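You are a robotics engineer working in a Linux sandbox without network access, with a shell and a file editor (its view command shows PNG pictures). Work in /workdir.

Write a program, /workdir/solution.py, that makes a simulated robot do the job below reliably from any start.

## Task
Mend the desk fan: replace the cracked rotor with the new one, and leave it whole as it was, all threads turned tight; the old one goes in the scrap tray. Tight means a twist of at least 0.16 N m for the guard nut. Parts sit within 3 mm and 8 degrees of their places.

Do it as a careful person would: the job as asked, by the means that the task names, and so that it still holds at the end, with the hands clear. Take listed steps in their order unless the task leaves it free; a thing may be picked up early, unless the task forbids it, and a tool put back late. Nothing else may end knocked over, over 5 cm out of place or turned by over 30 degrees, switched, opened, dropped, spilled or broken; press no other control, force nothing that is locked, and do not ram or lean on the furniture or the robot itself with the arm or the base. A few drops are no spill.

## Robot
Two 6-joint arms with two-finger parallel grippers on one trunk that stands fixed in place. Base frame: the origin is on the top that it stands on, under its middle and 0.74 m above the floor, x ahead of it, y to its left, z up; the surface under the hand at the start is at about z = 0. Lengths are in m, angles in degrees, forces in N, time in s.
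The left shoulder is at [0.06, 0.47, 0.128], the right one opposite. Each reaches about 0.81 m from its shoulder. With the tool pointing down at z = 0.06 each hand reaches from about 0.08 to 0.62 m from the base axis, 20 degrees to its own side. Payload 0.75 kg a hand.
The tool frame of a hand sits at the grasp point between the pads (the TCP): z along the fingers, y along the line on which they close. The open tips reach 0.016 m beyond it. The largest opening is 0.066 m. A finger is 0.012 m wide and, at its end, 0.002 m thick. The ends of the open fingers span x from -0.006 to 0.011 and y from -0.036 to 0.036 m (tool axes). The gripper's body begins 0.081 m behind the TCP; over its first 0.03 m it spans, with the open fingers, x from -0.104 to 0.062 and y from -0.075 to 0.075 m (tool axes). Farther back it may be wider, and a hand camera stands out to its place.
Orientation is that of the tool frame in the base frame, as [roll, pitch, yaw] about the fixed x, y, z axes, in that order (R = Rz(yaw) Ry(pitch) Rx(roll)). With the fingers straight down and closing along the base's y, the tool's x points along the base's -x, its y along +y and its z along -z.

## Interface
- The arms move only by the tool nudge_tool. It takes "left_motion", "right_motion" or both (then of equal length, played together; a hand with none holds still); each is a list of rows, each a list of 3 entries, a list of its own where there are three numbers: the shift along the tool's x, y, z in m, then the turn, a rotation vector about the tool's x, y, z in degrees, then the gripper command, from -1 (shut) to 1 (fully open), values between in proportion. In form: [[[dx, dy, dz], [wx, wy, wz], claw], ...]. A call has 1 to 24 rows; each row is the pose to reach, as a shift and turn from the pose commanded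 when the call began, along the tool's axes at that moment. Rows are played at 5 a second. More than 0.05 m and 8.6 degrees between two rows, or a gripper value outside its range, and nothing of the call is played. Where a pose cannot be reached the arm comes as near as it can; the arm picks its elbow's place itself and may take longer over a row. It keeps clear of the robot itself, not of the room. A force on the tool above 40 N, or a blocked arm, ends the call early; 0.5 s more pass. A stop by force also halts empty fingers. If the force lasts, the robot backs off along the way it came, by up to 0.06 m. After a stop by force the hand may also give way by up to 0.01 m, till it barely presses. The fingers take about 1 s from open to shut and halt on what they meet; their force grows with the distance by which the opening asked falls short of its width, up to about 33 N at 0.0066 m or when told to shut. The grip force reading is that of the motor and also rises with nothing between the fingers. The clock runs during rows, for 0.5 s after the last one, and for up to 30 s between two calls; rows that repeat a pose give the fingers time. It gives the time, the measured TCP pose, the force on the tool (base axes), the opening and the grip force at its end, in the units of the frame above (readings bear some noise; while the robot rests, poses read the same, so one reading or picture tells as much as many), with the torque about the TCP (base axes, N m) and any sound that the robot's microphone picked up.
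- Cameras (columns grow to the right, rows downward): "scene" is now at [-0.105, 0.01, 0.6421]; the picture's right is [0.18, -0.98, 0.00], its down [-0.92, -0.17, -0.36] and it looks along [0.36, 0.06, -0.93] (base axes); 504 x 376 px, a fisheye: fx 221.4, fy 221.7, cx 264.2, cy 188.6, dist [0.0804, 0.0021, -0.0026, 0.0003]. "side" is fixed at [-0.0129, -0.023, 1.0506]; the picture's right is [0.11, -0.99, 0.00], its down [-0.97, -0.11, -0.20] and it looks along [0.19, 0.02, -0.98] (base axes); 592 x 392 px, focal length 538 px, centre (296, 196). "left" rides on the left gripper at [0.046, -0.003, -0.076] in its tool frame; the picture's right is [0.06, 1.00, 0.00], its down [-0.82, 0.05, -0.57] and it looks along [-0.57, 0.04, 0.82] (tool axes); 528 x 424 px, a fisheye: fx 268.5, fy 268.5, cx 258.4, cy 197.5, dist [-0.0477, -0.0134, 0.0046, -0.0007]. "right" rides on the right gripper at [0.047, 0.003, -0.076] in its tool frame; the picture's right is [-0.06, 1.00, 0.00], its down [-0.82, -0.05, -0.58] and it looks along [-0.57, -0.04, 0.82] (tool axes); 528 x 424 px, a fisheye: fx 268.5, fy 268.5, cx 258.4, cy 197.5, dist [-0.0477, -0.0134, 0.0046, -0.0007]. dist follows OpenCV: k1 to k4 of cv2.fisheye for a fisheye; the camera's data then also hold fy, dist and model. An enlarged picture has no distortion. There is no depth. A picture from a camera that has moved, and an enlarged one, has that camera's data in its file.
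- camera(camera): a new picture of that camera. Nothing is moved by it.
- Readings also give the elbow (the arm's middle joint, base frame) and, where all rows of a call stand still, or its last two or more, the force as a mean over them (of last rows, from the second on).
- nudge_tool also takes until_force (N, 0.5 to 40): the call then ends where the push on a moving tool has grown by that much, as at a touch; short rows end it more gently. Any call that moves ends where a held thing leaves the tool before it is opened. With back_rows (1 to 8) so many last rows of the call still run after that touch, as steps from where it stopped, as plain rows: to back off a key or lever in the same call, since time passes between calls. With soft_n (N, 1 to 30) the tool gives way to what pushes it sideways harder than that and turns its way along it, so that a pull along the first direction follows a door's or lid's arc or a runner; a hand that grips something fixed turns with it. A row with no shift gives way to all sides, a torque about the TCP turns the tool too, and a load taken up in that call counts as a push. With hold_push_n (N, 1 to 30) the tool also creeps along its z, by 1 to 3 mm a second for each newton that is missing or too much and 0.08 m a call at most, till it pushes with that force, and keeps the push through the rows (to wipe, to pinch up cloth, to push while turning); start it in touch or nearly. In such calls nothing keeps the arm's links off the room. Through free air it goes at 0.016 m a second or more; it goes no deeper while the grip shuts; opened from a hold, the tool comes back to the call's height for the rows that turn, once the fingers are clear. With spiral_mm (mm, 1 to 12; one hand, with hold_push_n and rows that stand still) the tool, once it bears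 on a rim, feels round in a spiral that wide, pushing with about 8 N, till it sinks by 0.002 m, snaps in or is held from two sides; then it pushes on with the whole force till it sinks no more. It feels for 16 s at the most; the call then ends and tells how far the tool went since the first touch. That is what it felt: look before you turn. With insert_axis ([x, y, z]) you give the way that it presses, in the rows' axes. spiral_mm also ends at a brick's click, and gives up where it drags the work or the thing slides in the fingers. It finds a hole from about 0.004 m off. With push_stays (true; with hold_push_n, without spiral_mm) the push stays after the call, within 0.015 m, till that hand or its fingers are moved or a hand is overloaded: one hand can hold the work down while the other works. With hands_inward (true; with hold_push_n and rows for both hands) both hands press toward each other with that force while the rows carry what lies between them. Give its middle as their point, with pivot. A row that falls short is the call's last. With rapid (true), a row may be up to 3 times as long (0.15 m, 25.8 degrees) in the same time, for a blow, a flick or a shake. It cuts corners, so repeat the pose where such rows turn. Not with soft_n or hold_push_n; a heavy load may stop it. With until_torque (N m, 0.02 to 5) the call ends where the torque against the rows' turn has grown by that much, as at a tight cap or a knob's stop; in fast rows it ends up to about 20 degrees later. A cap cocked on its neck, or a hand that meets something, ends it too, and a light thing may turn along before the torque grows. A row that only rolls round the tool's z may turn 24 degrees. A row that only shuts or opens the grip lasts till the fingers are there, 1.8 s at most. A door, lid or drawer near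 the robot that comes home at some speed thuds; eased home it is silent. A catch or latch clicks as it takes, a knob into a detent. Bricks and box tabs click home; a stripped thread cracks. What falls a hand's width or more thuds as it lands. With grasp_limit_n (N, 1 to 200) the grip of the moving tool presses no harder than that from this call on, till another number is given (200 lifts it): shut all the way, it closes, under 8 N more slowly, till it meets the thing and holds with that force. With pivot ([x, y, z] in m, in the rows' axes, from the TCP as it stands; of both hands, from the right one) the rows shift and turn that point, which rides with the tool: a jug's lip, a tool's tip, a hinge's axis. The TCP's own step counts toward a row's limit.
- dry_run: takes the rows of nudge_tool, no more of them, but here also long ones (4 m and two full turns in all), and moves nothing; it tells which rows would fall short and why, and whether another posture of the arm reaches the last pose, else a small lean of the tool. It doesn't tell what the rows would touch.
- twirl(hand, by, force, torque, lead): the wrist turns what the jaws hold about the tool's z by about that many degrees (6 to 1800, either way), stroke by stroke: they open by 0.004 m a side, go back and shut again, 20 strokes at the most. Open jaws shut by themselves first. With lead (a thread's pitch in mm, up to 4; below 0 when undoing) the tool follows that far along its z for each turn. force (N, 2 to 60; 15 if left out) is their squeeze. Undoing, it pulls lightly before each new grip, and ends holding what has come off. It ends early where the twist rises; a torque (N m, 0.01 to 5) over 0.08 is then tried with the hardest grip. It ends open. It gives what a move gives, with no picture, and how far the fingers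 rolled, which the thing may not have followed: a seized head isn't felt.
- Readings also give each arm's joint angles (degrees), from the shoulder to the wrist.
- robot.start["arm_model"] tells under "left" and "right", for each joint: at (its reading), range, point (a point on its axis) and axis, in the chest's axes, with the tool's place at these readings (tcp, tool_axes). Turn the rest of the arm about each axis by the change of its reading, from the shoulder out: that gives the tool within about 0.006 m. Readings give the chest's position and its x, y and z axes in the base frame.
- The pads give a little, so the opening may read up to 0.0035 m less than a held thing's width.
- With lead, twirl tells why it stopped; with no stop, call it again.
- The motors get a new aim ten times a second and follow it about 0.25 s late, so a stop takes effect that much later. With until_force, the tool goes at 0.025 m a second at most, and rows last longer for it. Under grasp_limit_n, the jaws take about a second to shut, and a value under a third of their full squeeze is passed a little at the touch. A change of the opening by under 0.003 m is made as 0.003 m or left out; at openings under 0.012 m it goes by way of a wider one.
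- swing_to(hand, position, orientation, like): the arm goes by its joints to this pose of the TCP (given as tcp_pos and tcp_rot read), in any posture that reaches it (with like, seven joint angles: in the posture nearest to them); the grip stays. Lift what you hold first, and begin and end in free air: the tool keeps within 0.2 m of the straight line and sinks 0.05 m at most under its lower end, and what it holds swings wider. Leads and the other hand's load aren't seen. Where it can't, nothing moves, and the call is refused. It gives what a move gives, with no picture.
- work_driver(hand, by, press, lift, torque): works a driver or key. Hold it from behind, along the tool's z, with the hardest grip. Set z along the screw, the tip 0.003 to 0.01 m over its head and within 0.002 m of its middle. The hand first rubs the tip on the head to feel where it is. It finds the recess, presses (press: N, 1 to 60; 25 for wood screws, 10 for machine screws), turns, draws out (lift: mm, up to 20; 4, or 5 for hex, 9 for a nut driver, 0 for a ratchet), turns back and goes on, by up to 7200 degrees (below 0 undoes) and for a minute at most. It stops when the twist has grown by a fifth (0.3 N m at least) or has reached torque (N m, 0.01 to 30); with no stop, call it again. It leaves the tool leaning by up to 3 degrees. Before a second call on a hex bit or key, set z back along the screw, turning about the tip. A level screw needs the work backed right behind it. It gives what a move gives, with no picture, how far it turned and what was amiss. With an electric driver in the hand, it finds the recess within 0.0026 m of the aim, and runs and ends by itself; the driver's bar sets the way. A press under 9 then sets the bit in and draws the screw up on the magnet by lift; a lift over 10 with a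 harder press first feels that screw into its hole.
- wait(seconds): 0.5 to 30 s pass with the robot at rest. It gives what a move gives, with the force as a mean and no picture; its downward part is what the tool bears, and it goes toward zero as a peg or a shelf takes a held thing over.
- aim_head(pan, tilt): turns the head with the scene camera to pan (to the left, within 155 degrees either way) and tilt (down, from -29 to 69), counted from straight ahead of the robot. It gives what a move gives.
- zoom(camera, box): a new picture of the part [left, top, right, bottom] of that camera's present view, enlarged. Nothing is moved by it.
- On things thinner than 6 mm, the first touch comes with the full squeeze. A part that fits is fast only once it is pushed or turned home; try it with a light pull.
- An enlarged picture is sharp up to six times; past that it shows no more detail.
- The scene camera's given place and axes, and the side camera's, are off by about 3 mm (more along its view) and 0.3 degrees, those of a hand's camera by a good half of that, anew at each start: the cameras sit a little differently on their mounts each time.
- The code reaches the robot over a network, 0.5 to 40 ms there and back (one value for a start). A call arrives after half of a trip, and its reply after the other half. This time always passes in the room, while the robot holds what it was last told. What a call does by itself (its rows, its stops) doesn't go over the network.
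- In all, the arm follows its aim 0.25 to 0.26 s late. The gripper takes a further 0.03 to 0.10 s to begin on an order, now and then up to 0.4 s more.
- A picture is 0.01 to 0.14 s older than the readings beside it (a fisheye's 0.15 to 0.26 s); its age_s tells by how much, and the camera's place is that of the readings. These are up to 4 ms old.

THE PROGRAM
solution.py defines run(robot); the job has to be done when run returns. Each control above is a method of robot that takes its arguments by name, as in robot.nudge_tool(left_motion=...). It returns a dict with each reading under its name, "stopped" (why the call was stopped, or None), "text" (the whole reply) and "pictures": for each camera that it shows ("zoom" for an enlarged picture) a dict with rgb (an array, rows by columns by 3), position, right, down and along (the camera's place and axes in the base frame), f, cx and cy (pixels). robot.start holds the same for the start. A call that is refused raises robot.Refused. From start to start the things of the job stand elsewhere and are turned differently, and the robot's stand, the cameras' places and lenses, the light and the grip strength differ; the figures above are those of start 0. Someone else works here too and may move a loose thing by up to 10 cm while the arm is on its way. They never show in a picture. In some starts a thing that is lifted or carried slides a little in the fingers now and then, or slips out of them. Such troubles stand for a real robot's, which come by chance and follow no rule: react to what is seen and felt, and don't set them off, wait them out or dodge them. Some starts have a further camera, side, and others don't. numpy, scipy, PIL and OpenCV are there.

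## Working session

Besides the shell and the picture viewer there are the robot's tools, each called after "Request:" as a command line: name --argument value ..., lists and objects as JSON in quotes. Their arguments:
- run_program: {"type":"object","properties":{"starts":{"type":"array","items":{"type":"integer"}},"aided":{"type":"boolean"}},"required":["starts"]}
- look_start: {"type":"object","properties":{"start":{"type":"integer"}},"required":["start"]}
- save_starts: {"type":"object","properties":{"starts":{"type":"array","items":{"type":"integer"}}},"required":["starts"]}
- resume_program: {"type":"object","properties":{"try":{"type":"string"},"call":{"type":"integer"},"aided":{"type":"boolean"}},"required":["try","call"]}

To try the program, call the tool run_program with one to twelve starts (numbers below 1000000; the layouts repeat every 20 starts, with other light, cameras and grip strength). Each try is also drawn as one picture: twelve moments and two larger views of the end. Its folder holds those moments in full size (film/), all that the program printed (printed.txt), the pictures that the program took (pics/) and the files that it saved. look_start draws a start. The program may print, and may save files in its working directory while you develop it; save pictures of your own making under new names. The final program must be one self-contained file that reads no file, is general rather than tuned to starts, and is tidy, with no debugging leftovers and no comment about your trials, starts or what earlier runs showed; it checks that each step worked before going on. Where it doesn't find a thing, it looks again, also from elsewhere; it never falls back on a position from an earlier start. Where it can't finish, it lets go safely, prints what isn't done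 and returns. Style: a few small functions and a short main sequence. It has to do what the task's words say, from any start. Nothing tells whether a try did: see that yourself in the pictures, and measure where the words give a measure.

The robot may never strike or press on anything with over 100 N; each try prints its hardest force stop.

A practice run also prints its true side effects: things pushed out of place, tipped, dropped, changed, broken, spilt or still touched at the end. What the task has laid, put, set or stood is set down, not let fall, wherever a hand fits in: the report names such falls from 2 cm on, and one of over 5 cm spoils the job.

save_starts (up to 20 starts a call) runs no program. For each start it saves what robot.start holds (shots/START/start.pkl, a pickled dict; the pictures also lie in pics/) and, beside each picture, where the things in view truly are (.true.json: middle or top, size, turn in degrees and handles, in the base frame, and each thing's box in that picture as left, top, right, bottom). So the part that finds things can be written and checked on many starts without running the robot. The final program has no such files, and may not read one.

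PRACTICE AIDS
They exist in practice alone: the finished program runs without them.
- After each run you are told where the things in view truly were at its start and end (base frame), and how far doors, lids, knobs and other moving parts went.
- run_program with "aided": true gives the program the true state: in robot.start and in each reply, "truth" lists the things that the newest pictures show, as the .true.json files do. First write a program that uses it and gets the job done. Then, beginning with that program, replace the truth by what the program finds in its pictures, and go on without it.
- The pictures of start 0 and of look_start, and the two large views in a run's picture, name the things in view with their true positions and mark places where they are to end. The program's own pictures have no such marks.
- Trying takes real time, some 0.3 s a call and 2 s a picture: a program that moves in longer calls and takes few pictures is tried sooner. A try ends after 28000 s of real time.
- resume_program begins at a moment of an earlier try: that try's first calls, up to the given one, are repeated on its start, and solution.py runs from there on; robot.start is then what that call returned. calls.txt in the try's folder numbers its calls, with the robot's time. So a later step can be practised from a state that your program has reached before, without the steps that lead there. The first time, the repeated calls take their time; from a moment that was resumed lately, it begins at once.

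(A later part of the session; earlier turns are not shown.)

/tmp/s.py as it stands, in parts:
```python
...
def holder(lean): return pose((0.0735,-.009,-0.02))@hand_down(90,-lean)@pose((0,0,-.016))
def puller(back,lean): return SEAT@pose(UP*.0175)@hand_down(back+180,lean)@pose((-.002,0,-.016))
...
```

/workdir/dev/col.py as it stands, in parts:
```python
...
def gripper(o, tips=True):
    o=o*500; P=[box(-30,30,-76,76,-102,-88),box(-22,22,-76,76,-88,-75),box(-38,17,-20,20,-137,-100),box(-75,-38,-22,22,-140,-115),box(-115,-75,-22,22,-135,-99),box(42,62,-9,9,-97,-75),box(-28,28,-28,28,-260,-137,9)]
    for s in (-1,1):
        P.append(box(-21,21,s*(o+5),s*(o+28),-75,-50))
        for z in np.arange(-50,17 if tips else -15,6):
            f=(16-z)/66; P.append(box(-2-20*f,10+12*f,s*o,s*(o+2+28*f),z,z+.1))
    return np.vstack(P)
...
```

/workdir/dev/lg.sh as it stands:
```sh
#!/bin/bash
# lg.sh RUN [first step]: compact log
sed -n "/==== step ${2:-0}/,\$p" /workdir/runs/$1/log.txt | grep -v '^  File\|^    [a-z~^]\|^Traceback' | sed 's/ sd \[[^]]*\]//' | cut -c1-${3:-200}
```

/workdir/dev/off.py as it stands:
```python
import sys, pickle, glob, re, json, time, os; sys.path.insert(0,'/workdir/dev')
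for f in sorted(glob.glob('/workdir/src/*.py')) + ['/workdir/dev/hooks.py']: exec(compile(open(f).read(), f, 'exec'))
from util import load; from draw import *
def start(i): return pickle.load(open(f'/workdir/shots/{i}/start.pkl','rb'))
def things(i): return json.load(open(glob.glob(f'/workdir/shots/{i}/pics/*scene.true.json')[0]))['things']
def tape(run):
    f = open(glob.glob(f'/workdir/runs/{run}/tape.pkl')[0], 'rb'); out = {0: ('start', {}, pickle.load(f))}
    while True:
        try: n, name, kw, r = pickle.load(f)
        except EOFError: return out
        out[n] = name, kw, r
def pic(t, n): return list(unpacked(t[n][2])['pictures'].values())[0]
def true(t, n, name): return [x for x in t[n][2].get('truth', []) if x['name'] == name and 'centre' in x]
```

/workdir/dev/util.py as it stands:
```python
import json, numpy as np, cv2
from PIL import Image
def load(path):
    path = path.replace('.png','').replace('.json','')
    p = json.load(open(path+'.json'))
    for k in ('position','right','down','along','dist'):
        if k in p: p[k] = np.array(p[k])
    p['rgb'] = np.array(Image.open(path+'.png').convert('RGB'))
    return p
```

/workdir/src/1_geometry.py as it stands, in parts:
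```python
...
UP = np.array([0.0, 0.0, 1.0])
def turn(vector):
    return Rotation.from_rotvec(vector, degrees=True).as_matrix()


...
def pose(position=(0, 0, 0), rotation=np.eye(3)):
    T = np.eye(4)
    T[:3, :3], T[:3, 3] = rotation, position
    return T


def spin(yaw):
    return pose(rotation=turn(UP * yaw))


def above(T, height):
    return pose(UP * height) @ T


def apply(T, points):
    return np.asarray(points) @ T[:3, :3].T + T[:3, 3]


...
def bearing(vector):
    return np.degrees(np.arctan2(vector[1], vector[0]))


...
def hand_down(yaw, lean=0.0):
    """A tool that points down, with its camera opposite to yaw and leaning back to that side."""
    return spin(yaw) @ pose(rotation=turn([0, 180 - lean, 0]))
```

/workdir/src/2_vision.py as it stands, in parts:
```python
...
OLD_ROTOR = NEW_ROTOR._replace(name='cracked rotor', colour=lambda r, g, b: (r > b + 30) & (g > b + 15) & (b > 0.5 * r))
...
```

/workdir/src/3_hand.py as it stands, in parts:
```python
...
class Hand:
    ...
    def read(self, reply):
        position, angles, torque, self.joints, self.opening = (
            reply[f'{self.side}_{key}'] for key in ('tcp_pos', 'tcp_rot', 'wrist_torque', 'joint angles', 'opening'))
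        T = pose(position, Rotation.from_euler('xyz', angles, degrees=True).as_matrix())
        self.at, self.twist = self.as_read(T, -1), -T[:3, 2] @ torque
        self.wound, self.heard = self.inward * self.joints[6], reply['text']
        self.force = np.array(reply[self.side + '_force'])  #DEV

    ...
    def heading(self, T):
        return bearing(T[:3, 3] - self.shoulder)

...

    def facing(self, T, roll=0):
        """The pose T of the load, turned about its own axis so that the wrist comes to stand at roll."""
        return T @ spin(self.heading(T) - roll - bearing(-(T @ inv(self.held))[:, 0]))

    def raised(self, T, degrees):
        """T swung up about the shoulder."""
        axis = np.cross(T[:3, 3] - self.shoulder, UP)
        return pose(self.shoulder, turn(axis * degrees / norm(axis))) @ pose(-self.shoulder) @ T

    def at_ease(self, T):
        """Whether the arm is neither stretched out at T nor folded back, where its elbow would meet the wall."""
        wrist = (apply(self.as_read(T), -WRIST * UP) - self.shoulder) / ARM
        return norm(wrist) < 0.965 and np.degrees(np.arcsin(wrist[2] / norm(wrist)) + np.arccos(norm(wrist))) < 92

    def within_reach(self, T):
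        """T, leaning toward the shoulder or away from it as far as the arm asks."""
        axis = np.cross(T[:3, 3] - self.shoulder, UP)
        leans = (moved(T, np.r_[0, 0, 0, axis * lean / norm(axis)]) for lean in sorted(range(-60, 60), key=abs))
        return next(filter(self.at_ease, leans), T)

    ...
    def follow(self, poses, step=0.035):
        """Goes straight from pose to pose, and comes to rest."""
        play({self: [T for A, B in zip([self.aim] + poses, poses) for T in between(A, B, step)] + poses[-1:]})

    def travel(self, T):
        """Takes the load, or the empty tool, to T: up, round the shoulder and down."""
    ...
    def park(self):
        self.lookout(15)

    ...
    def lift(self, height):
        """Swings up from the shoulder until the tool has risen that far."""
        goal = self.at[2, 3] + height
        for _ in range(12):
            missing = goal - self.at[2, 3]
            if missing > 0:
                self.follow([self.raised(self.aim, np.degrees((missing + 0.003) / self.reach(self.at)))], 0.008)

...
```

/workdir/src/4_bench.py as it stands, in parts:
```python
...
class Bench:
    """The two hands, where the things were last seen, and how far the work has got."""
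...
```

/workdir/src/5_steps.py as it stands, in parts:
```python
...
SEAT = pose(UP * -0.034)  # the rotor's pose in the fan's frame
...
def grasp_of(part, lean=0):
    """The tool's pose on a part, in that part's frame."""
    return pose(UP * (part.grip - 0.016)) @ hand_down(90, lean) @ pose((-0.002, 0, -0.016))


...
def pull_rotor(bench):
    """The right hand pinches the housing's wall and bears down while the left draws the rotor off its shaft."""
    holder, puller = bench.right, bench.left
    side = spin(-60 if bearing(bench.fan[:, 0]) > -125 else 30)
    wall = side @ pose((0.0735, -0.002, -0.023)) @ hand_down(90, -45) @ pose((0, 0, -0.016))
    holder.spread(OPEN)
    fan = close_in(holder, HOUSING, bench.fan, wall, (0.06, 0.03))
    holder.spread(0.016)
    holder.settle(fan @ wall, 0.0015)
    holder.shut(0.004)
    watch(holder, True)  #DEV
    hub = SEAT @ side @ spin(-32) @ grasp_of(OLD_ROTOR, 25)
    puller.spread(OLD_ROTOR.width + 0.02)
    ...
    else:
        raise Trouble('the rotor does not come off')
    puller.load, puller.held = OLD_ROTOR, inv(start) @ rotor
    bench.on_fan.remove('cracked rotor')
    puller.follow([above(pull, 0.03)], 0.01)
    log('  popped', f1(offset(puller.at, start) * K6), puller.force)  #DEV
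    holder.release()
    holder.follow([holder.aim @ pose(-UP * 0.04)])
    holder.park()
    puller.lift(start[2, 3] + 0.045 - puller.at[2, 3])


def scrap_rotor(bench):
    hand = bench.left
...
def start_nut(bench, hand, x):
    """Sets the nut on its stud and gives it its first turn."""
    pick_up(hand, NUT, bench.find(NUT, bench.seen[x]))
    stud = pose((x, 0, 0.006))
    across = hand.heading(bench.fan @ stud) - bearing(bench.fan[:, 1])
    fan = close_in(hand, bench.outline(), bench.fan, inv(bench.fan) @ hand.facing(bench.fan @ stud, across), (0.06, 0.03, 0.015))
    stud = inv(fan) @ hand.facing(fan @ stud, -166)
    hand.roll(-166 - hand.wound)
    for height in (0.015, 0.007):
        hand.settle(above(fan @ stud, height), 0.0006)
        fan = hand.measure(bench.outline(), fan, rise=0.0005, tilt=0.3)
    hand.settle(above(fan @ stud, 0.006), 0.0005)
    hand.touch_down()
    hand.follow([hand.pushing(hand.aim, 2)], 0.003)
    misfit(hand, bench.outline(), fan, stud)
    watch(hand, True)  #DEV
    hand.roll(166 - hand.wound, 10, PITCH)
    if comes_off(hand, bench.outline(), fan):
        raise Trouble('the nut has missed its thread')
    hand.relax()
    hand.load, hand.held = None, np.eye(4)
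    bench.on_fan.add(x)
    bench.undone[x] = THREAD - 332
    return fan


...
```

```bash
cd /workdir; for s in 1 0 5 19; do dev/lg.sh 037_start$s 3 | grep -v 'sink\|fit .* S '; done
```

```text
 194  324 ==== step 3 scrapping the cracked rotor
 204  341   fit fan r q 0.90 n 188 d [0.4 4.4 5.1 0.9 -3.3 1.9] at [284.5 13.7 104.1] y-114 t3.4 TRUE [281.0 9.0 53.0] y-116.0 t0
 204  341   tilt right [-1.6 -1.6 0.0]
 206  346   settle 2 [1.1 0.9 0.3 0.0 0.1 -0.0] bias [0.6 1.7 2.8 0.2 -0.1 -0.3]
 207  346   fit fan r q 0.82 n 165 d [0.8 0.1 0.3 -0.2 -0.3 -0.1] at [282.8 13.1 100.0] y-115 t0.3 TRUE [281.0 9.0 53.0] y-116.0 t0
 210  352   settle 2 [-0.4 -0.3 -2.0 -0.3 0.1 0.1] bias [0.4 1.4 -0.3 -0.1 0.1 -0.1]
 212  354     true [('k fan', [0.283, 0.003, 0.054], -122.0, 1), ('rotor', [0.281, 0.002, 0.079], -122.0, 1)]
 216  361   fit fan l q 0.75 n 155 d [-1.4 -9.2 5.5 1.0 -0.7 -3.2] at [282.7 0.1 104.5] y-119 t1.2 TRUE [284.0 3.0 54.0] y-122.0 t1
 216  361   tilt left [-1.7 -0.2 0.0]
 217  364   settle 1 [-1.2 -1.0 1.8 -0.1 -0.1 -0.1] bias [0.1 -1.1 2.7 -0.3 -0.1 0.0]
 218  364   fit fan l q 0.74 n 144 d [0.1 0.5 -0.8 -0.0 -0.0 0.2] at [282.2 -0.5 104.0] y-119 t0.0 TRUE [284.0 3.0 54.0] y-122.0 t1
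 219  364   fit cracked rotor l q 0.80 n 88 d [-0.4 -0.4 0.3 0.1 -0.1 -10.2] at [281.8 -0.9 70.3] y-130 t0.1 TRUE [281.0 2.0 79.0] y-122.0 t1
 221  369   settle 2 [-0.1 -0.4 1.5 -0.1 -0.2 -0.1] bias [-0.7 -2.2 4.0 -0.4 -0.3 0.0]
 223  371   pull 8 [-0.4 -0.7 0.7 0.1 -0.2 -0.4] [-13.7  19.3 -14.9] | [0.9 -0.9 0.8 0.1 -0.1 -0.2] [-2.3 -3.9 20.7]
 224  372   pull 11 [-0.5 -0.9 0.9 0.1 -0.2 -0.5] [ -8.3  13.6 -14.4] | [0.9 -0.9 0.7 0.3 -0.1 -0.1] [-0.7 -0.8 26. ]
 225  373   pull 14 [-0.5 -1.1 1.0 0.1 -0.2 -0.6] [  0.5   4.1 -10.3] | [0.8 -0.9 0.7 0.3 -0.1 -0.2] [ 0.5 -6.  32.4]
 226  374   pull 17 [-0.8 -1.1 1.4 0.0 -0.3 -0.8] [-13.5  22.6 -22.5] | [0.6 -0.6 0.5 0.4 0.0 -0.3] [-0.7 -2.6 29.1]
 227  375   pull 20 [-1.1 -1.5 1.7 0.0 -0.4 -0.9] [ -3.7   9.9 -20.1] | [0.4 -0.7 0.2 0.3 0.1 -0.3] [-0.6 -3.1 28.1]
 228  376   !! nudge_tool ['heard: pop']
 228  376   pull 23 [1.1 -11.7 26.2 -3.4 -0.8 0.5] [ 1.2  2.  -6.8] | [1.8 -1.5 -1.1 0.2 -0.1 -0.2] [-1.3 -5.6 28. ]
 229  378   popped [-1.7 0.2 24.8 0.4 0.0 -0.4] [-9.6 14.4 -3.2]
 248  409   settle 1 [0.4 1.0 -3.5 0.5 0.1 0.0] bias [-0.3 -1.6 1.6 -0.0 -0.2 0.0]
 256  417   down [-9.1 4.0 1.5 12.6 19.0 -0.1] [-4.5  0.8 26.7]
 262  422     true [('k fan', [0.285, 0.0, 0.053], -125.0, 0), ('rotor', [0.265, 0.332, 0.018], -38.0, 0), (' tray', [0.261, 0.325, 0.015], -105.0, 0)]
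 269  428 ==== step 4 fitting the new rotor
 278  439   fit new rotor r q 1.00 n 117 d [-9.3 3.5 -1.5 0.1 2.7 3.0] at [248.0 -235.1 -1.5] y7 t2.7 TRUE [252.0 -238.0 14.0] y-105.0 t0
 278  439   tilt right [0.5 0.1 0.0]
 279  442   settle 1 [1.7 0.2 0.6 0.3 -0.1 0.2] bias [1.5 1.5 0.1 0.1 0.1 0.0]
 280  442   fit new rotor r q 1.00 n 102 d [1.1 0.3 1.2 0.1 -0.0 -0.2] at [253.6 -234.9 -0.6] y7 t0.1 TRUE [252.0 -238.0 14.0] y-105.0 t0
 282  447   settle 2 [-0.5 0.7 1.2 0.1 -0.3 -0.0] bias [0.6 1.5 0.8 0.1 -0.1 -0.2]
 286  451   fit new rotor r q 1.00 n 87 d [0.6 -1.1 -5.8 -0.6 0.6 1.8] at [260.1 -229.9 17.2] y9 t3.3 TRUE [258.0 -233.0 29.0] y-103.0 t3
 288  454   fit new rotor r q 1.00 n 87 d [-0.0 -0.1 -1.0 -0.2 -0.1 -0.0] at [288.9 -4.7 130.8] y20 t1.5 TRUE [289.0 -7.0 145.0] y-93.0 t2
 288  454   fit fan r q 0.00 n 0 d [0.0 0.0 -12.0 0.0 0.0 -12.0] at [288.4 0.3 87.0] y-137 t0.0 TRUE [285.0 0.0 53.0] y-125.0 t0
 288  454 Traceback (most recent call last):
    _run(TAPE)
    T = hand.measure(part, T, 0.025, 12, 0.012, 4)
<run_path>.Trouble: the fan is not where it was

 184  305 ==== step 3 scrapping the cracked rotor
 194  321   fit fan r q 0.76 n 164 d [8.0 -3.7 6.8 1.4 -1.0 -2.5] at [191.9 -23.8 105.8] y-99 t1.8 TRUE [184.0 -22.0 53.0] y-96.0 t0
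 194  321   tilt right [3.0 -1.2 0.0]
 195  324   settle 1 [0.1 -0.6 -1.4 -0.4 0.0 -0.1] bias [-0.5 0.6 0.9 0.1 0.1 -0.1]
 196  324   fit fan r q 0.79 n 156 d [1.9 -0.0 0.0 -0.2 -0.3 -0.3] at [193.0 -24.9 103.6] y-99 t0.3 TRUE [184.0 -22.0 53.0] y-96.0 t0
 203  339   settle 5 [-0.6 0.4 -3.6 -0.1 0.1 0.2] bias [-0.8 -0.9 -3.0 -1.1 0.3 0.0]
 205  340     true [('k fan', [0.188, -0.028, 0.055], -102.0, 2), ('rotor', [0.185, -0.03, 0.08], -102.0, 2)]
 209  347   fit fan l q 0.76 n 152 d [2.9 -10.7 13.5 -0.5 -4.9 -10.5] at [186.9 -30.8 112.5] y-107 t4.9 TRUE [188.0 -28.0 55.0] y-102.0 t2
 209  347   tilt left [-1.7 -2.7 0.0]
 212  354   settle 3 [-0.3 0.0 -0.3 0.1 -0.1 -0.3] bias [0.1 -1.2 4.5 -0.4 -0.2 -0.2]
 213  354   fit fan l q 0.77 n 146 d [2.6 0.1 -0.0 -0.0 -0.2 0.7] at [185.1 -29.9 112.2] y-106 t0.2 TRUE [189.0 -28.0 55.0] y-102.0 t2
 214  354   fit cracked rotor l q 0.79 n 98 d [-0.1 -0.3 0.1 0.2 -0.0 -10.3] at [185.1 -30.2 78.3] y-116 t0.2 TRUE [186.0 -29.0 79.0] y-102.0 t2
 216  359   settle 2 [0.1 -0.2 -0.4 -0.1 0.0 -0.1] bias [1.2 -0.7 4.0 -0.5 -0.1 -0.1]
 218  361   pull 8 [0.1 0.0 0.2 -0.1 0.0 0.0] [-2.2  7.3 -7.6] | [2.9 2.0 5.9 1.2 -0.6 0.0] [-4.4 -9.6 25.7]
 219  362   pull 11 [0.0 0.0 0.6 -0.0 -0.1 -0.1] [-0.7  5.1 -9.2] | [2.6 2.0 5.7 1.2 -0.6 0.0] [-3.5 -7.7 33.5]
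 220  363   pull 14 [-1.1 -0.5 1.8 0.0 -0.2 -0.3] [-2.   7.3 -9.7] | [1.6 1.9 5.4 1.1 -0.4 0.1] [-4.9 -5.2 34.3]
 221  364   pull 17 [-1.2 -0.8 2.1 -0.1 -0.3 -0.6] [ -6.5  14.5 -21. ] | [1.3 1.9 5.3 1.0 -0.2 -0.1] [-3.1 -8.1 32.6]
 222  365   pull 20 [-1.5 -1.7 2.9 -0.3 -0.4 -0.8] [ -6.1  13.1 -21.4] | [0.2 1.2 4.2 0.7 -0.3 0.1] [-2.8 -7.3 32.3]
 223  366   pull 23 [-2.0 -3.5 4.3 -0.8 -0.5 -1.0] [ -3.    8.1 -22.3] | [-0.1 0.7 2.1 0.4 -0.4 0.4] [-3.  -6.3 32.4]
 224  367   !! nudge_tool ['heard: pop']
 224  367   pull 26 [2.4 -12.4 32.3 -4.8 -0.8 0.4] [  1.3  -2.6 -10.2] | [-0.3 0.6 1.2 0.4 -0.6 0.7] [-2.7 -4.9 32.4]
 225  368   popped [-1.3 1.9 27.0 0.4 0.2 0.1] [-4.9 13.8 -3.2]
 242  398   settle 2 [0.4 -0.4 -0.4 0.1 0.0 0.1] bias [1.4 -0.0 -0.2 0.1 -0.0 0.2]
 248  403   down [-9.4 16.3 4.6 28.7 17.8 -0.3] [ 0.1  3.1 25. ]
 254  409     true [('k fan', [0.189, -0.028, 0.053], -103.0, 0), ('rotor', [0.186, 0.291, 0.018], -48.0, 0), (' tray', [0.173, 0.269, 0.015], -82.0, 0)]
 261  416 ==== step 4 fitting the new rotor
 271  429   fit new rotor r q 1.00 n 102 d [-7.8 -2.1 -0.4 -0.7 0.2 -2.7] at [115.5 -295.4 -0.4] y34 t0.7 TRUE [123.0 -294.0 14.0] y-73.0 t0
 271  429   tilt right [3.0 -0.5 0.0]
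 273  434   settle 2 [0.1 0.2 1.1 0.4 -0.0 -0.1] bias [0.2 -0.3 0.3 -0.1 0.0 -0.0]
 274  434   fit new rotor r q 1.00 n 95 d [1.1 0.1 0.4 -0.2 -0.2 -0.4] at [116.9 -294.3 -0.1] y34 t0.3 TRUE [123.0 -294.0 14.0] y-73.0 t0
 275  436   settle 1 [-0.3 -0.1 -0.7 -0.1 -0.0 -0.1] bias [0.0 -0.4 -0.2 -0.2 0.0 -0.1]
 279  440   fit new rotor r q 1.00 n 80 d [1.1 0.3 0.1 -0.6 -0.0 -0.2] at [121.9 -281.0 24.2] y33 t6.4 TRUE [126.0 -282.0 37.0] y-73.0 t7
 281  443   fit new rotor r q 0.99 n 76 d [0.1 -0.3 -0.3 -0.3 -0.4 3.3] at [188.8 -27.8 137.2] y43 t0.8 TRUE [192.0 -27.0 150.0] y-66.0 t1
 281  443   fit fan r q 0.00 n 0 d [0.0 0.0 -12.0 0.0 0.0 -12.0] at [188.3 -26.7 87.0] y-115 t0.0 TRUE [189.0 -28.0 53.0] y-103.0 t0
 281  443 Traceback (most recent call last):
    _run(TAPE)
    T = hand.measure(part, T, 0.025, 12, 0.012, 4)
<run_path>.Trouble: the fan is not where it was

 187  318 ==== step 3 scrapping the cracked rotor
 197  334   fit fan r q 0.82 n 175 d [-4.7 5.1 -1.9 -0.3 0.2 -0.9] at [371.6 -23.2 97.1] y-95 t0.3 TRUE [370.0 -22.0 53.0] y-94.0 t0
 197  334   tilt right [0.7 0.2 0.0]
 198  337   settle 1 [-0.3 0.4 0.5 -0.1 0.0 -0.2] bias [-1.4 0.9 1.3 0.1 -0.1 -0.1]
 199  337   fit fan r q 0.76 n 159 d [-0.1 -0.2 0.2 0.0 -0.2 -0.0] at [371.7 -23.2 97.7] y-95 t0.2 TRUE [370.0 -22.0 53.0] y-94.0 t0
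 206  352   settle 5 [0.3 -0.2 -3.1 -0.1 -0.0 -0.0] bias [-0.6 -1.3 -3.0 -0.9 0.3 -0.0]
 208  353     true [('k fan', [0.373, -0.028, 0.055], -100.0, 2), ('rotor', [0.371, -0.03, 0.08], -100.0, 2)]
 211  359   fit fan l q 0.75 n 159 d [-3.6 -2.8 -1.8 2.0 -1.4 -7.7] at [372.8 -31.1 97.2] y-102 t2.4 TRUE [374.0 -28.0 55.0] y-100.0 t2
 211  359   tilt left [3.0 0.7 0.0]
 212  362   settle 1 [-0.2 -0.7 1.3 -0.2 -0.2 -0.0] bias [-0.3 -1.1 3.2 -0.4 -0.2 -0.0]
 213  362   fit fan l q 0.75 n 144 d [0.9 1.4 0.1 -0.4 0.1 -0.0] at [371.9 -31.8 97.7] y-102 t0.4 TRUE [374.0 -28.0 54.0] y-100.0 t1
 214  362   fit cracked rotor l q 0.78 n 96 d [-0.1 -0.2 0.0 0.1 -0.2 -10.1] at [371.7 -32.3 63.7] y-112 t0.4 TRUE [372.0 -30.0 79.0] y-100.0 t1
 216  367   settle 2 [0.5 -0.3 1.4 -0.1 -0.3 0.1] bias [1.3 -1.4 5.0 -0.5 -0.5 0.2]
 218  370   pull 8 [0.0 -0.3 0.0 0.1 -0.1 -0.2] [-3.5  6.6 -5.2] | [1.8 2.7 5.6 0.9 -0.5 0.1] [ 5.8  2.8 32.6]
 219  371   pull 11 [-0.1 -0.4 0.1 0.0 -0.2 -0.2] [ -4.3   6.1 -10.7] | [1.7 2.7 5.5 0.9 -0.4 0.2] [-3.  -2.9 34.3]
 220  372   !! nudge_tool ['heard: pop']
 220  372   pull 14 [0.9 -3.0 6.0 -0.5 -0.1 0.0] [-0.4  1.1 -6.7] | [1.6 2.9 5.0 0.6 0.1 -0.4] [-5.2 -3.9 35. ]
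 221  373   popped [-0.6 1.4 17.1 1.0 0.5 -0.2] [-9.4 13.1 -5.9]
 240  404   settle 2 [-0.5 0.5 -1.7 0.2 0.2 -0.1] bias [0.0 -0.4 -0.4 -0.0 0.0 0.0]
 248  412   down [-0.9 1.1 -1.1 8.4 5.9 0.2] [-1.2  3.8 27.1]
 254  418     true [('k fan', [0.376, -0.028, 0.053], -101.0, 0), ('rotor', [0.222, 0.234, 0.018], -49.0, 0), (' tray', [0.22, 0.238, 0.015], -83.0, 0)]
 261  425 ==== step 4 fitting the new rotor
 270  435   fit new rotor r q 1.00 n 105 d [-3.7 8.1 -1.5 -0.0 -0.2 -1.1] at [354.8 -233.7 -1.5] y-103 t0.2 TRUE [352.0 -235.0 14.0] y-92.0 t0
 270  435   tilt right [0.5 0.1 0.0]
 272  440   settle 2 [0.3 0.6 1.9 0.4 -0.2 0.0] bias [-0.3 0.5 0.5 0.0 -0.0 0.1]
 273  440   fit new rotor r q 1.00 n 93 d [-0.7 -0.7 0.7 -0.1 -0.1 -0.1] at [353.9 -234.4 -0.8] y-103 t0.2 TRUE [352.0 -235.0 14.0] y-92.0 t0
 274  443   settle 1 [-0.1 0.0 0.6 0.1 -0.0 0.0] bias [-0.3 0.5 0.9 0.1 -0.0 0.1]
 278  447   fit new rotor r q 1.00 n 67 d [0.2 -0.4 0.1 0.0 -0.2 -0.2] at [359.4 -230.4 22.7] y-104 t3.5 TRUE [356.0 -232.0 37.0] y-92.0 t3
 280  450   fit new rotor r q 0.81 n 70 d [0.1 -0.0 0.1 -0.3 0.2 -0.2] at [382.8 -36.3 137.1] y-87 t1.1 TRUE [381.0 -38.0 151.0] y-75.0 t1
 280  450   fit fan r q 0.00 n 0 d [0.0 0.0 -12.0 0.0 0.0 -12.0] at [380.9 -34.1 87.0] y-113 t0.0 TRUE [376.0 -28.0 53.0] y-101.0 t0
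 280  450 Traceback (most recent call last):
    _run(TAPE)
    T = hand.measure(part, T, 0.025, 12, 0.012, 4)
<run_path>.Trouble: the fan is not where it was

 183  305 ==== step 3 scrapping the cracked rotor
 194  321   fit fan r q 0.91 n 160 d [7.7 6.5 18.8 2.5 -1.1 -3.1] at [208.5 -61.9 117.8] y-55 t2.7 TRUE [199.0 -67.0 53.0] y-52.0 t0
 194  321   tilt right [5.5 -1.5 0.0]
 195  324   settle 1 [0.4 1.1 0.6 0.2 -0.1 -0.1] bias [0.0 0.5 1.3 0.1 -0.1 0.0]
 196  324   fit fan r q 0.87 n 157 d [1.3 0.5 0.6 0.0 -0.2 -0.4] at [209.4 -62.8 114.5] y-55 t0.2 TRUE [199.0 -67.0 53.0] y-52.0 t0
 203  339   settle 5 [-0.3 -0.7 -2.2 0.1 -0.1 -0.0] bias [1.1 -1.7 -3.0 -1.1 -0.0 0.0]
 205  340     true [('k fan', [0.205, -0.069, 0.055], -57.0, 2), ('rotor', [0.205, -0.072, 0.079], -57.0, 2)]
 209  347   fit fan l q 0.80 n 153 d [-7.4 -13.3 3.4 1.1 0.8 -6.2] at [193.5 -81.8 102.4] y-58 t1.3 TRUE [205.0 -69.0 54.0] y-57.0 t1
 209  347   tilt left [0.4 -1.9 0.0]
 211  353   settle 2 [1.3 -0.2 2.0 -0.2 -0.1 0.1] bias [0.9 -0.9 3.1 -0.4 -0.0 -0.0]
 212  353   fit fan l q 0.72 n 141 d [0.1 1.6 -0.4 -0.2 -0.1 -0.1] at [194.4 -81.4 102.2] y-58 t0.2 TRUE [206.0 -69.0 54.0] y-57.0 t1
 213  353   fit cracked rotor l q 0.72 n 86 d [0.1 -0.3 0.2 0.1 -0.1 -9.9] at [194.6 -81.8 68.4] y-68 t0.2 TRUE [205.0 -71.0 79.0] y-57.0 t1
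 215  357   settle 2 [0.0 -0.6 0.5 -0.1 -0.1 0.1] bias [1.1 -0.5 3.5 -0.4 -0.1 0.1]
 217  360   pull 8 [0.1 0.0 0.1 -0.0 0.0 -0.1] [ -2.8  10.8 -10.9] | [-1.0 3.7 4.6 1.3 0.1 -0.0] [-1.8 -0.7 29.3]
 218  361   pull 11 [0.0 -0.1 0.3 0.0 -0.3 -0.2] [ -3.9  18.5 -17.5] | [-1.2 3.6 4.5 1.2 0.1 -0.1] [-2.8 -1.6 32.8]
 219  362   !! nudge_tool ['heard: pop']
 219  362   pull 14 [1.0 -3.5 6.5 -0.6 -0.5 -0.2] [-2.2  3.1 -5.1] | [-1.8 1.6 2.3 0.4 -0.1 0.3] [-5.1 -5.6 34.5]
 220  363   popped [1.0 -0.7 15.3 1.2 -0.1 0.4] [-0.3  2.8 -3.8]
 245  393   !! nudge_tool ['stopped in row 6 (right hand): the force on the tool passed its limit at 45 N (the readings are from after the stop) (hand on the other arm); the commanded pose is now the 
 245  393 Traceback (most recent call last):
    _run(TAPE)
                         ~~~~~~~~~~^^^^^^
                ~~~~~~~~~~^^
                                   @ pose(rotation=turn(twist)))
                                   ^^^^^^^^^^^^^^^^^^^^^^^^^^^^^
                 for heading, reach, z, *twist in np.linspace(a, b, count + 1)] + [T])
                 ^^^^^^^^^^^^^^^^^^^^^^^^^^^^^^^^^^^^^^^^^^^^^^^^^^^^^^^^^^^^^^^^^^^^^
<run_path>.Trouble: stopped in row 6 (right hand): the force on the tool passed its limit at 45 N (the readings are from after the stop) (hand on the other arm); the commanded pose is now the measured
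```

```bash
cd /workdir && python3 - <<'EOF'
p='/workdir/src/3_hand.py'; s=open(p).read()
a=s.index('    def facing(self, T, roll=0):'); b=s.index('    def raised(self, T, degrees):')
s=s[:a]+'''    def facing(self, T, rolls=(0, 45, -45, 90, -90, 150, -150)):
        """The pose T of the load, turned about its own axis so that the wrist comes to stand at the first of these
        rolls that suits the arm."""
        poses = [T @ spin(self.heading(T) - roll - bearing(-(T @ inv(self.held))[:, 0])) for roll in rolls]
        return next((P for P in poses if self.at_ease(above(P @ inv(self.held), 0.025))), poses[0])

'''+s[b:]
open(p,'w').write(s)
p='/workdir/src/5_steps.py'; s=open(p).read()
s=s.replace("pose((0.0735, -0.002, -0.023)) @ hand_down(90, -45)","pose((0.0725, -0.009, -0.019)) @ hand_down(90, -40)")
s=s.replace("hand.facing(bench.fan @ stud, across)","hand.facing(bench.fan @ stud, [across])").replace("hand.facing(fan @ stud, -166)","hand.facing(fan @ stud, [-166])")
s=s.replace('''    holder.park()
    puller.lift(start[2, 3] + 0.045 - puller.at[2, 3])
''','''    puller.lift(start[2, 3] + 0.045 - puller.at[2, 3])
    puller.park()
    holder.park()
''')
open(p,'w').write(s)
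EOF
cat > dev/paths.py <<'EOF'
__name__='x'; exec(open('/workdir/dev/col.py').read())
QUIET=True
class R: start=start(0)
b=Bench(R()); PATH=[]
def play(paths,**k):
    for h,p in paths.items(): PATH.extend(p); h.aim=h.at=p[-1]
G={o:gripper(o)[::3] for o in (.004,.018,.032,.052)}
def body(h,T,o):
    w=apply(T,-.2*UP); d=w-h.shoulder; L=norm(d); ax=np.cross(d,UP); ax/=norm(ax)
    el=h.shoulder+turn(ax*np.degrees(np.arccos(min(L/.606,1))))@d/L*.303
    u=(el-w)/norm(el-w); v=np.cross(u,ax)
    F=np.array([w+u*s+.03*(np.cos(a)*ax+np.sin(a)*v) for s in np.arange(-.02,.3,.012) for a in np.arange(0,6.28,.5)])
    return np.vstack([apply(T,G[o]),F])
def clear(h,o,other,oo):
    tr=cKDTree(body(other,other.aim,oo)); d=min(tr.query(body(h,T,o),distance_upper_bound=.1)[0].min() for T in PATH); PATH.clear(); return int(min(d,.099)*1000)
H,P=b.right,b.left
for i in range(20):
    f=[t for t in things(i) if t['name']=='desk fan' and 'centre' in t][0]; out=[]
    for dy in (-5,12):
        F=pose((*f['centre'][:2],.099))@spin(f['yaw']+dy)
        side=spin(-60 if f['yaw']+dy>-125 else 30)
        wall=F@side@pose((0.0725,-0.009,-0.019))@hand_down(90,-40)@pose((0,0,-.016)); hub=F@SEAT@side@spin(-32)@grasp_of(OLD_ROTOR,25)
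        H.park();P.park(); H.aim=wall; PATH.clear()
        P.travel(above(hub,.07)); P.follow([P.within_reach(hub)],.01); a=clear(P,.052,H,.004)
        P.aim=above(hub,.025); H.follow([above(wall,.004),above(wall,.004)@pose(-UP*.075)],.01); c=clear(H,.018,P,.032)
        P.follow([P.raised(P.aim,2.5)]); P.park(); d=clear(P,.032,H,.018)
        out.append((a,c,d,H.at_ease(wall),H.at_ease(above(wall,.06)),P.at_ease(hub)))
    print(i,f['yaw'],[tuple(int(x) for x in o) for o in out])
EOF
python3 dev/paths.py
cat > /tmp/a.py <<'EOF'
exec(open('/workdir/dev/off.py').read())
t=tape('037_start19')
for n in range(220,246):
    r=t[n][2]
    if t[n][0]=='nudge_tool': print(n, list(t[n][1])[0][:5], r['left_tcp_pos'], r['left_force'], '|', r['right_tcp_pos'],r['right_force'], r['right_joint angles'],r['right_opening'])
EOF
python3 /tmp/a.py
```

```text
0 -96.0 [(29, 21, 40, 1, 1, 1), (29, 21, 41, 1, 1, 1)]
1 -127.0 [(29, 21, 41, 1, 1, 1), (29, 21, 39, 1, 1, 1)]
2 -112.0 [(29, 21, 40, 1, 1, 1), (29, 21, 42, 1, 1, 1)]
3 -74.0 [(29, 21, 41, 1, 1, 1), (29, 21, 41, 1, 1, 1)]
4 -76.0 [(29, 21, 42, 1, 1, 1), (29, 21, 42, 1, 1, 1)]
5 -95.0 [(29, 21, 40, 1, 1, 1), (29, 21, 42, 1, 1, 1)]
6 -140.0 [(29, 21, 42, 1, 1, 1), (29, 21, 41, 1, 1, 1)]
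7 -90.0 [(29, 21, 41, 1, 1, 1), (29, 21, 41, 1, 1, 1)]
8 -97.0 [(29, 21, 39, 1, 1, 1), (29, 21, 40, 1, 1, 1)]
9 -62.0 [(29, 21, 41, 1, 1, 1), (29, 21, 41, 1, 1, 1)]
10 -89.0 [(29, 21, 39, 1, 1, 1), (29, 21, 40, 1, 1, 1)]
11 -46.0 [(29, 21, 41, 1, 1, 1), (22, 21, 40, 1, 1, 1)]
12 -74.0 [(29, 21, 42, 1, 1, 1), (29, 21, 42, 1, 1, 1)]
13 -105.0 [(29, 21, 40, 1, 1, 1), (29, 21, 41, 1, 1, 1)]
14 -110.0 [(29, 21, 38, 1, 1, 1), (29, 21, 40, 1, 1, 1)]
15 -102.0 [(28, 21, 41, 1, 1, 1), (29, 21, 42, 1, 1, 1)]
16 -59.0 [(29, 21, 41, 1, 1, 1), (29, 21, 41, 1, 0, 1)]
17 -87.0 [(29, 21, 41, 1, 1, 1), (29, 21, 42, 1, 1, 1)]
18 -104.0 [(29, 21, 40, 1, 1, 1), (29, 21, 41, 1, 1, 1)]
19 -51.0 [(29, 21, 41, 1, 1, 1), (21, 21, 41, 1, 1, 1)]
220 left_ [0.1914, -0.0775, 0.1157] [-0.3, 2.8, -3.8] | [0.1862, -0.1314, 0.102] [-1.6, -0.4, 34.5] [45.8, 14.7, 0.0, 110.5, 47.7, 80.1, 50.5] 0.0055
221 right [0.1914, -0.0761, 0.1158] [-0.3, 1.0, -3.6] | [0.1865, -0.131, 0.1023] [-3.1, -0.8, 7.9] [45.8, 14.9, 0.0, 110.2, 47.7, 80.4, 50.8] 0.0055
222 right [0.1921, -0.0756, 0.1157] [-1.2, 0.7, -3.0] | [0.1862, -0.1329, 0.0998] [-3.0, -2.0, 6.2] [45.9, 15.2, 0.0, 110.2, 47.1, 80.5, 51.0] 0.0195
223 right [0.1921, -0.0755, 0.1157] [0.0, 1.4, -4.1] | [0.1862, -0.1329, 0.0999] [5.9, 6.7, 2.2] [45.9, 15.2, 0.0, 110.2, 47.1, 80.5, 51.0] 0.0199
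224 right [0.1921, -0.0755, 0.1158] [0.5, 0.7, -2.8] | [0.1863, -0.1329, 0.1] [5.3, 9.8, -5.8] [45.8, 15.2, 0.0, 110.2, 47.2, 80.5, 51.0] 0.0199
225 right [0.1921, -0.0756, 0.116] [-0.3, 0.2, -1.4] | [0.1871, -0.1329, 0.1074] [4.4, 7.2, -4.9] [45.6, 14.0, 0.0, 110.3, 47.5, 80.7, 50.8] 0.0195
226 right [0.1921, -0.0754, 0.1165] [1.4, -0.8, -2.8] | [0.2062, -0.1442, 0.1305] [-1.1, 0.4, -6.9] [42.2, 12.8, 0.0, 107.1, 45.9, 86.1, 52.0] 0.0195
227 right [0.192, -0.0755, 0.1167] [-0.5, -0.3, -2.6] | [0.2313, -0.156, 0.158] [-1.0, 1.2, -7.1] [38.4, 12.0, 0.0, 102.4, 44.5, 91.9, 53.3] 0.0195
228 right [0.1918, -0.0759, 0.1173] [0.5, -1.5, -1.3] | [0.3492, -0.3704, 0.1822] [11.5, 3.3, 4.0] [13.6, -7.1, 0.0, 107.4, 8.5, 83.5, 0.0] 0.0195
229 right [0.1918, -0.076, 0.1175] [1.2, -1.6, -1.9] | [0.3507, -0.3905, 0.1828] [11.9, 3.3, 3.7] [11.5, -9.9, 0.0, 109.9, 5.8, 80.6, -4.6] 0.0195
230 left_ [0.1916, -0.076, 0.1373] [1.7, -15.0, -3.6] | [0.3505, -0.3906, 0.1827] [11.2, 2.6, 3.4] [11.5, -9.9, 0.0, 110.0, 5.8, 80.6, -4.6] 0.0195
231 left_ [0.1921, -0.0753, 0.1486] [5.0, -20.3, 0.4] | [0.3503, -0.3907, 0.1826] [10.8, 3.0, 2.7] [11.5, -9.9, 0.0, 110.0, 5.8, 80.6, -4.6] 0.0195
241 right [0.1918, -0.0746, 0.15] [2.6, -10.9, -0.9] | [0.3461, -0.305, 0.182] [10.0, 5.2, 3.1] [26.4, -10.8, 0.0, 111.6, 6.3, 69.9, -4.7] 0.0195
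243 right [0.1917, -0.0745, 0.1507] [1.3, -10.2, -0.2] | [0.2247, -0.1855, 0.183] [0.3, -1.8, -1.9] [56.3, -11.5, 0.0, 112.2, 6.4, 69.3, -4.8] 0.0195
245 right [0.2082, -0.0666, 0.1572] [-0.1, 2.6, 1.0] | [0.2892, -0.1425, 0.1848] [9.2, 11.7, 4.3] [52.4, 2.0, 0.0, 96.6, 5.6, 72.0, -8.7] 0.0195
```

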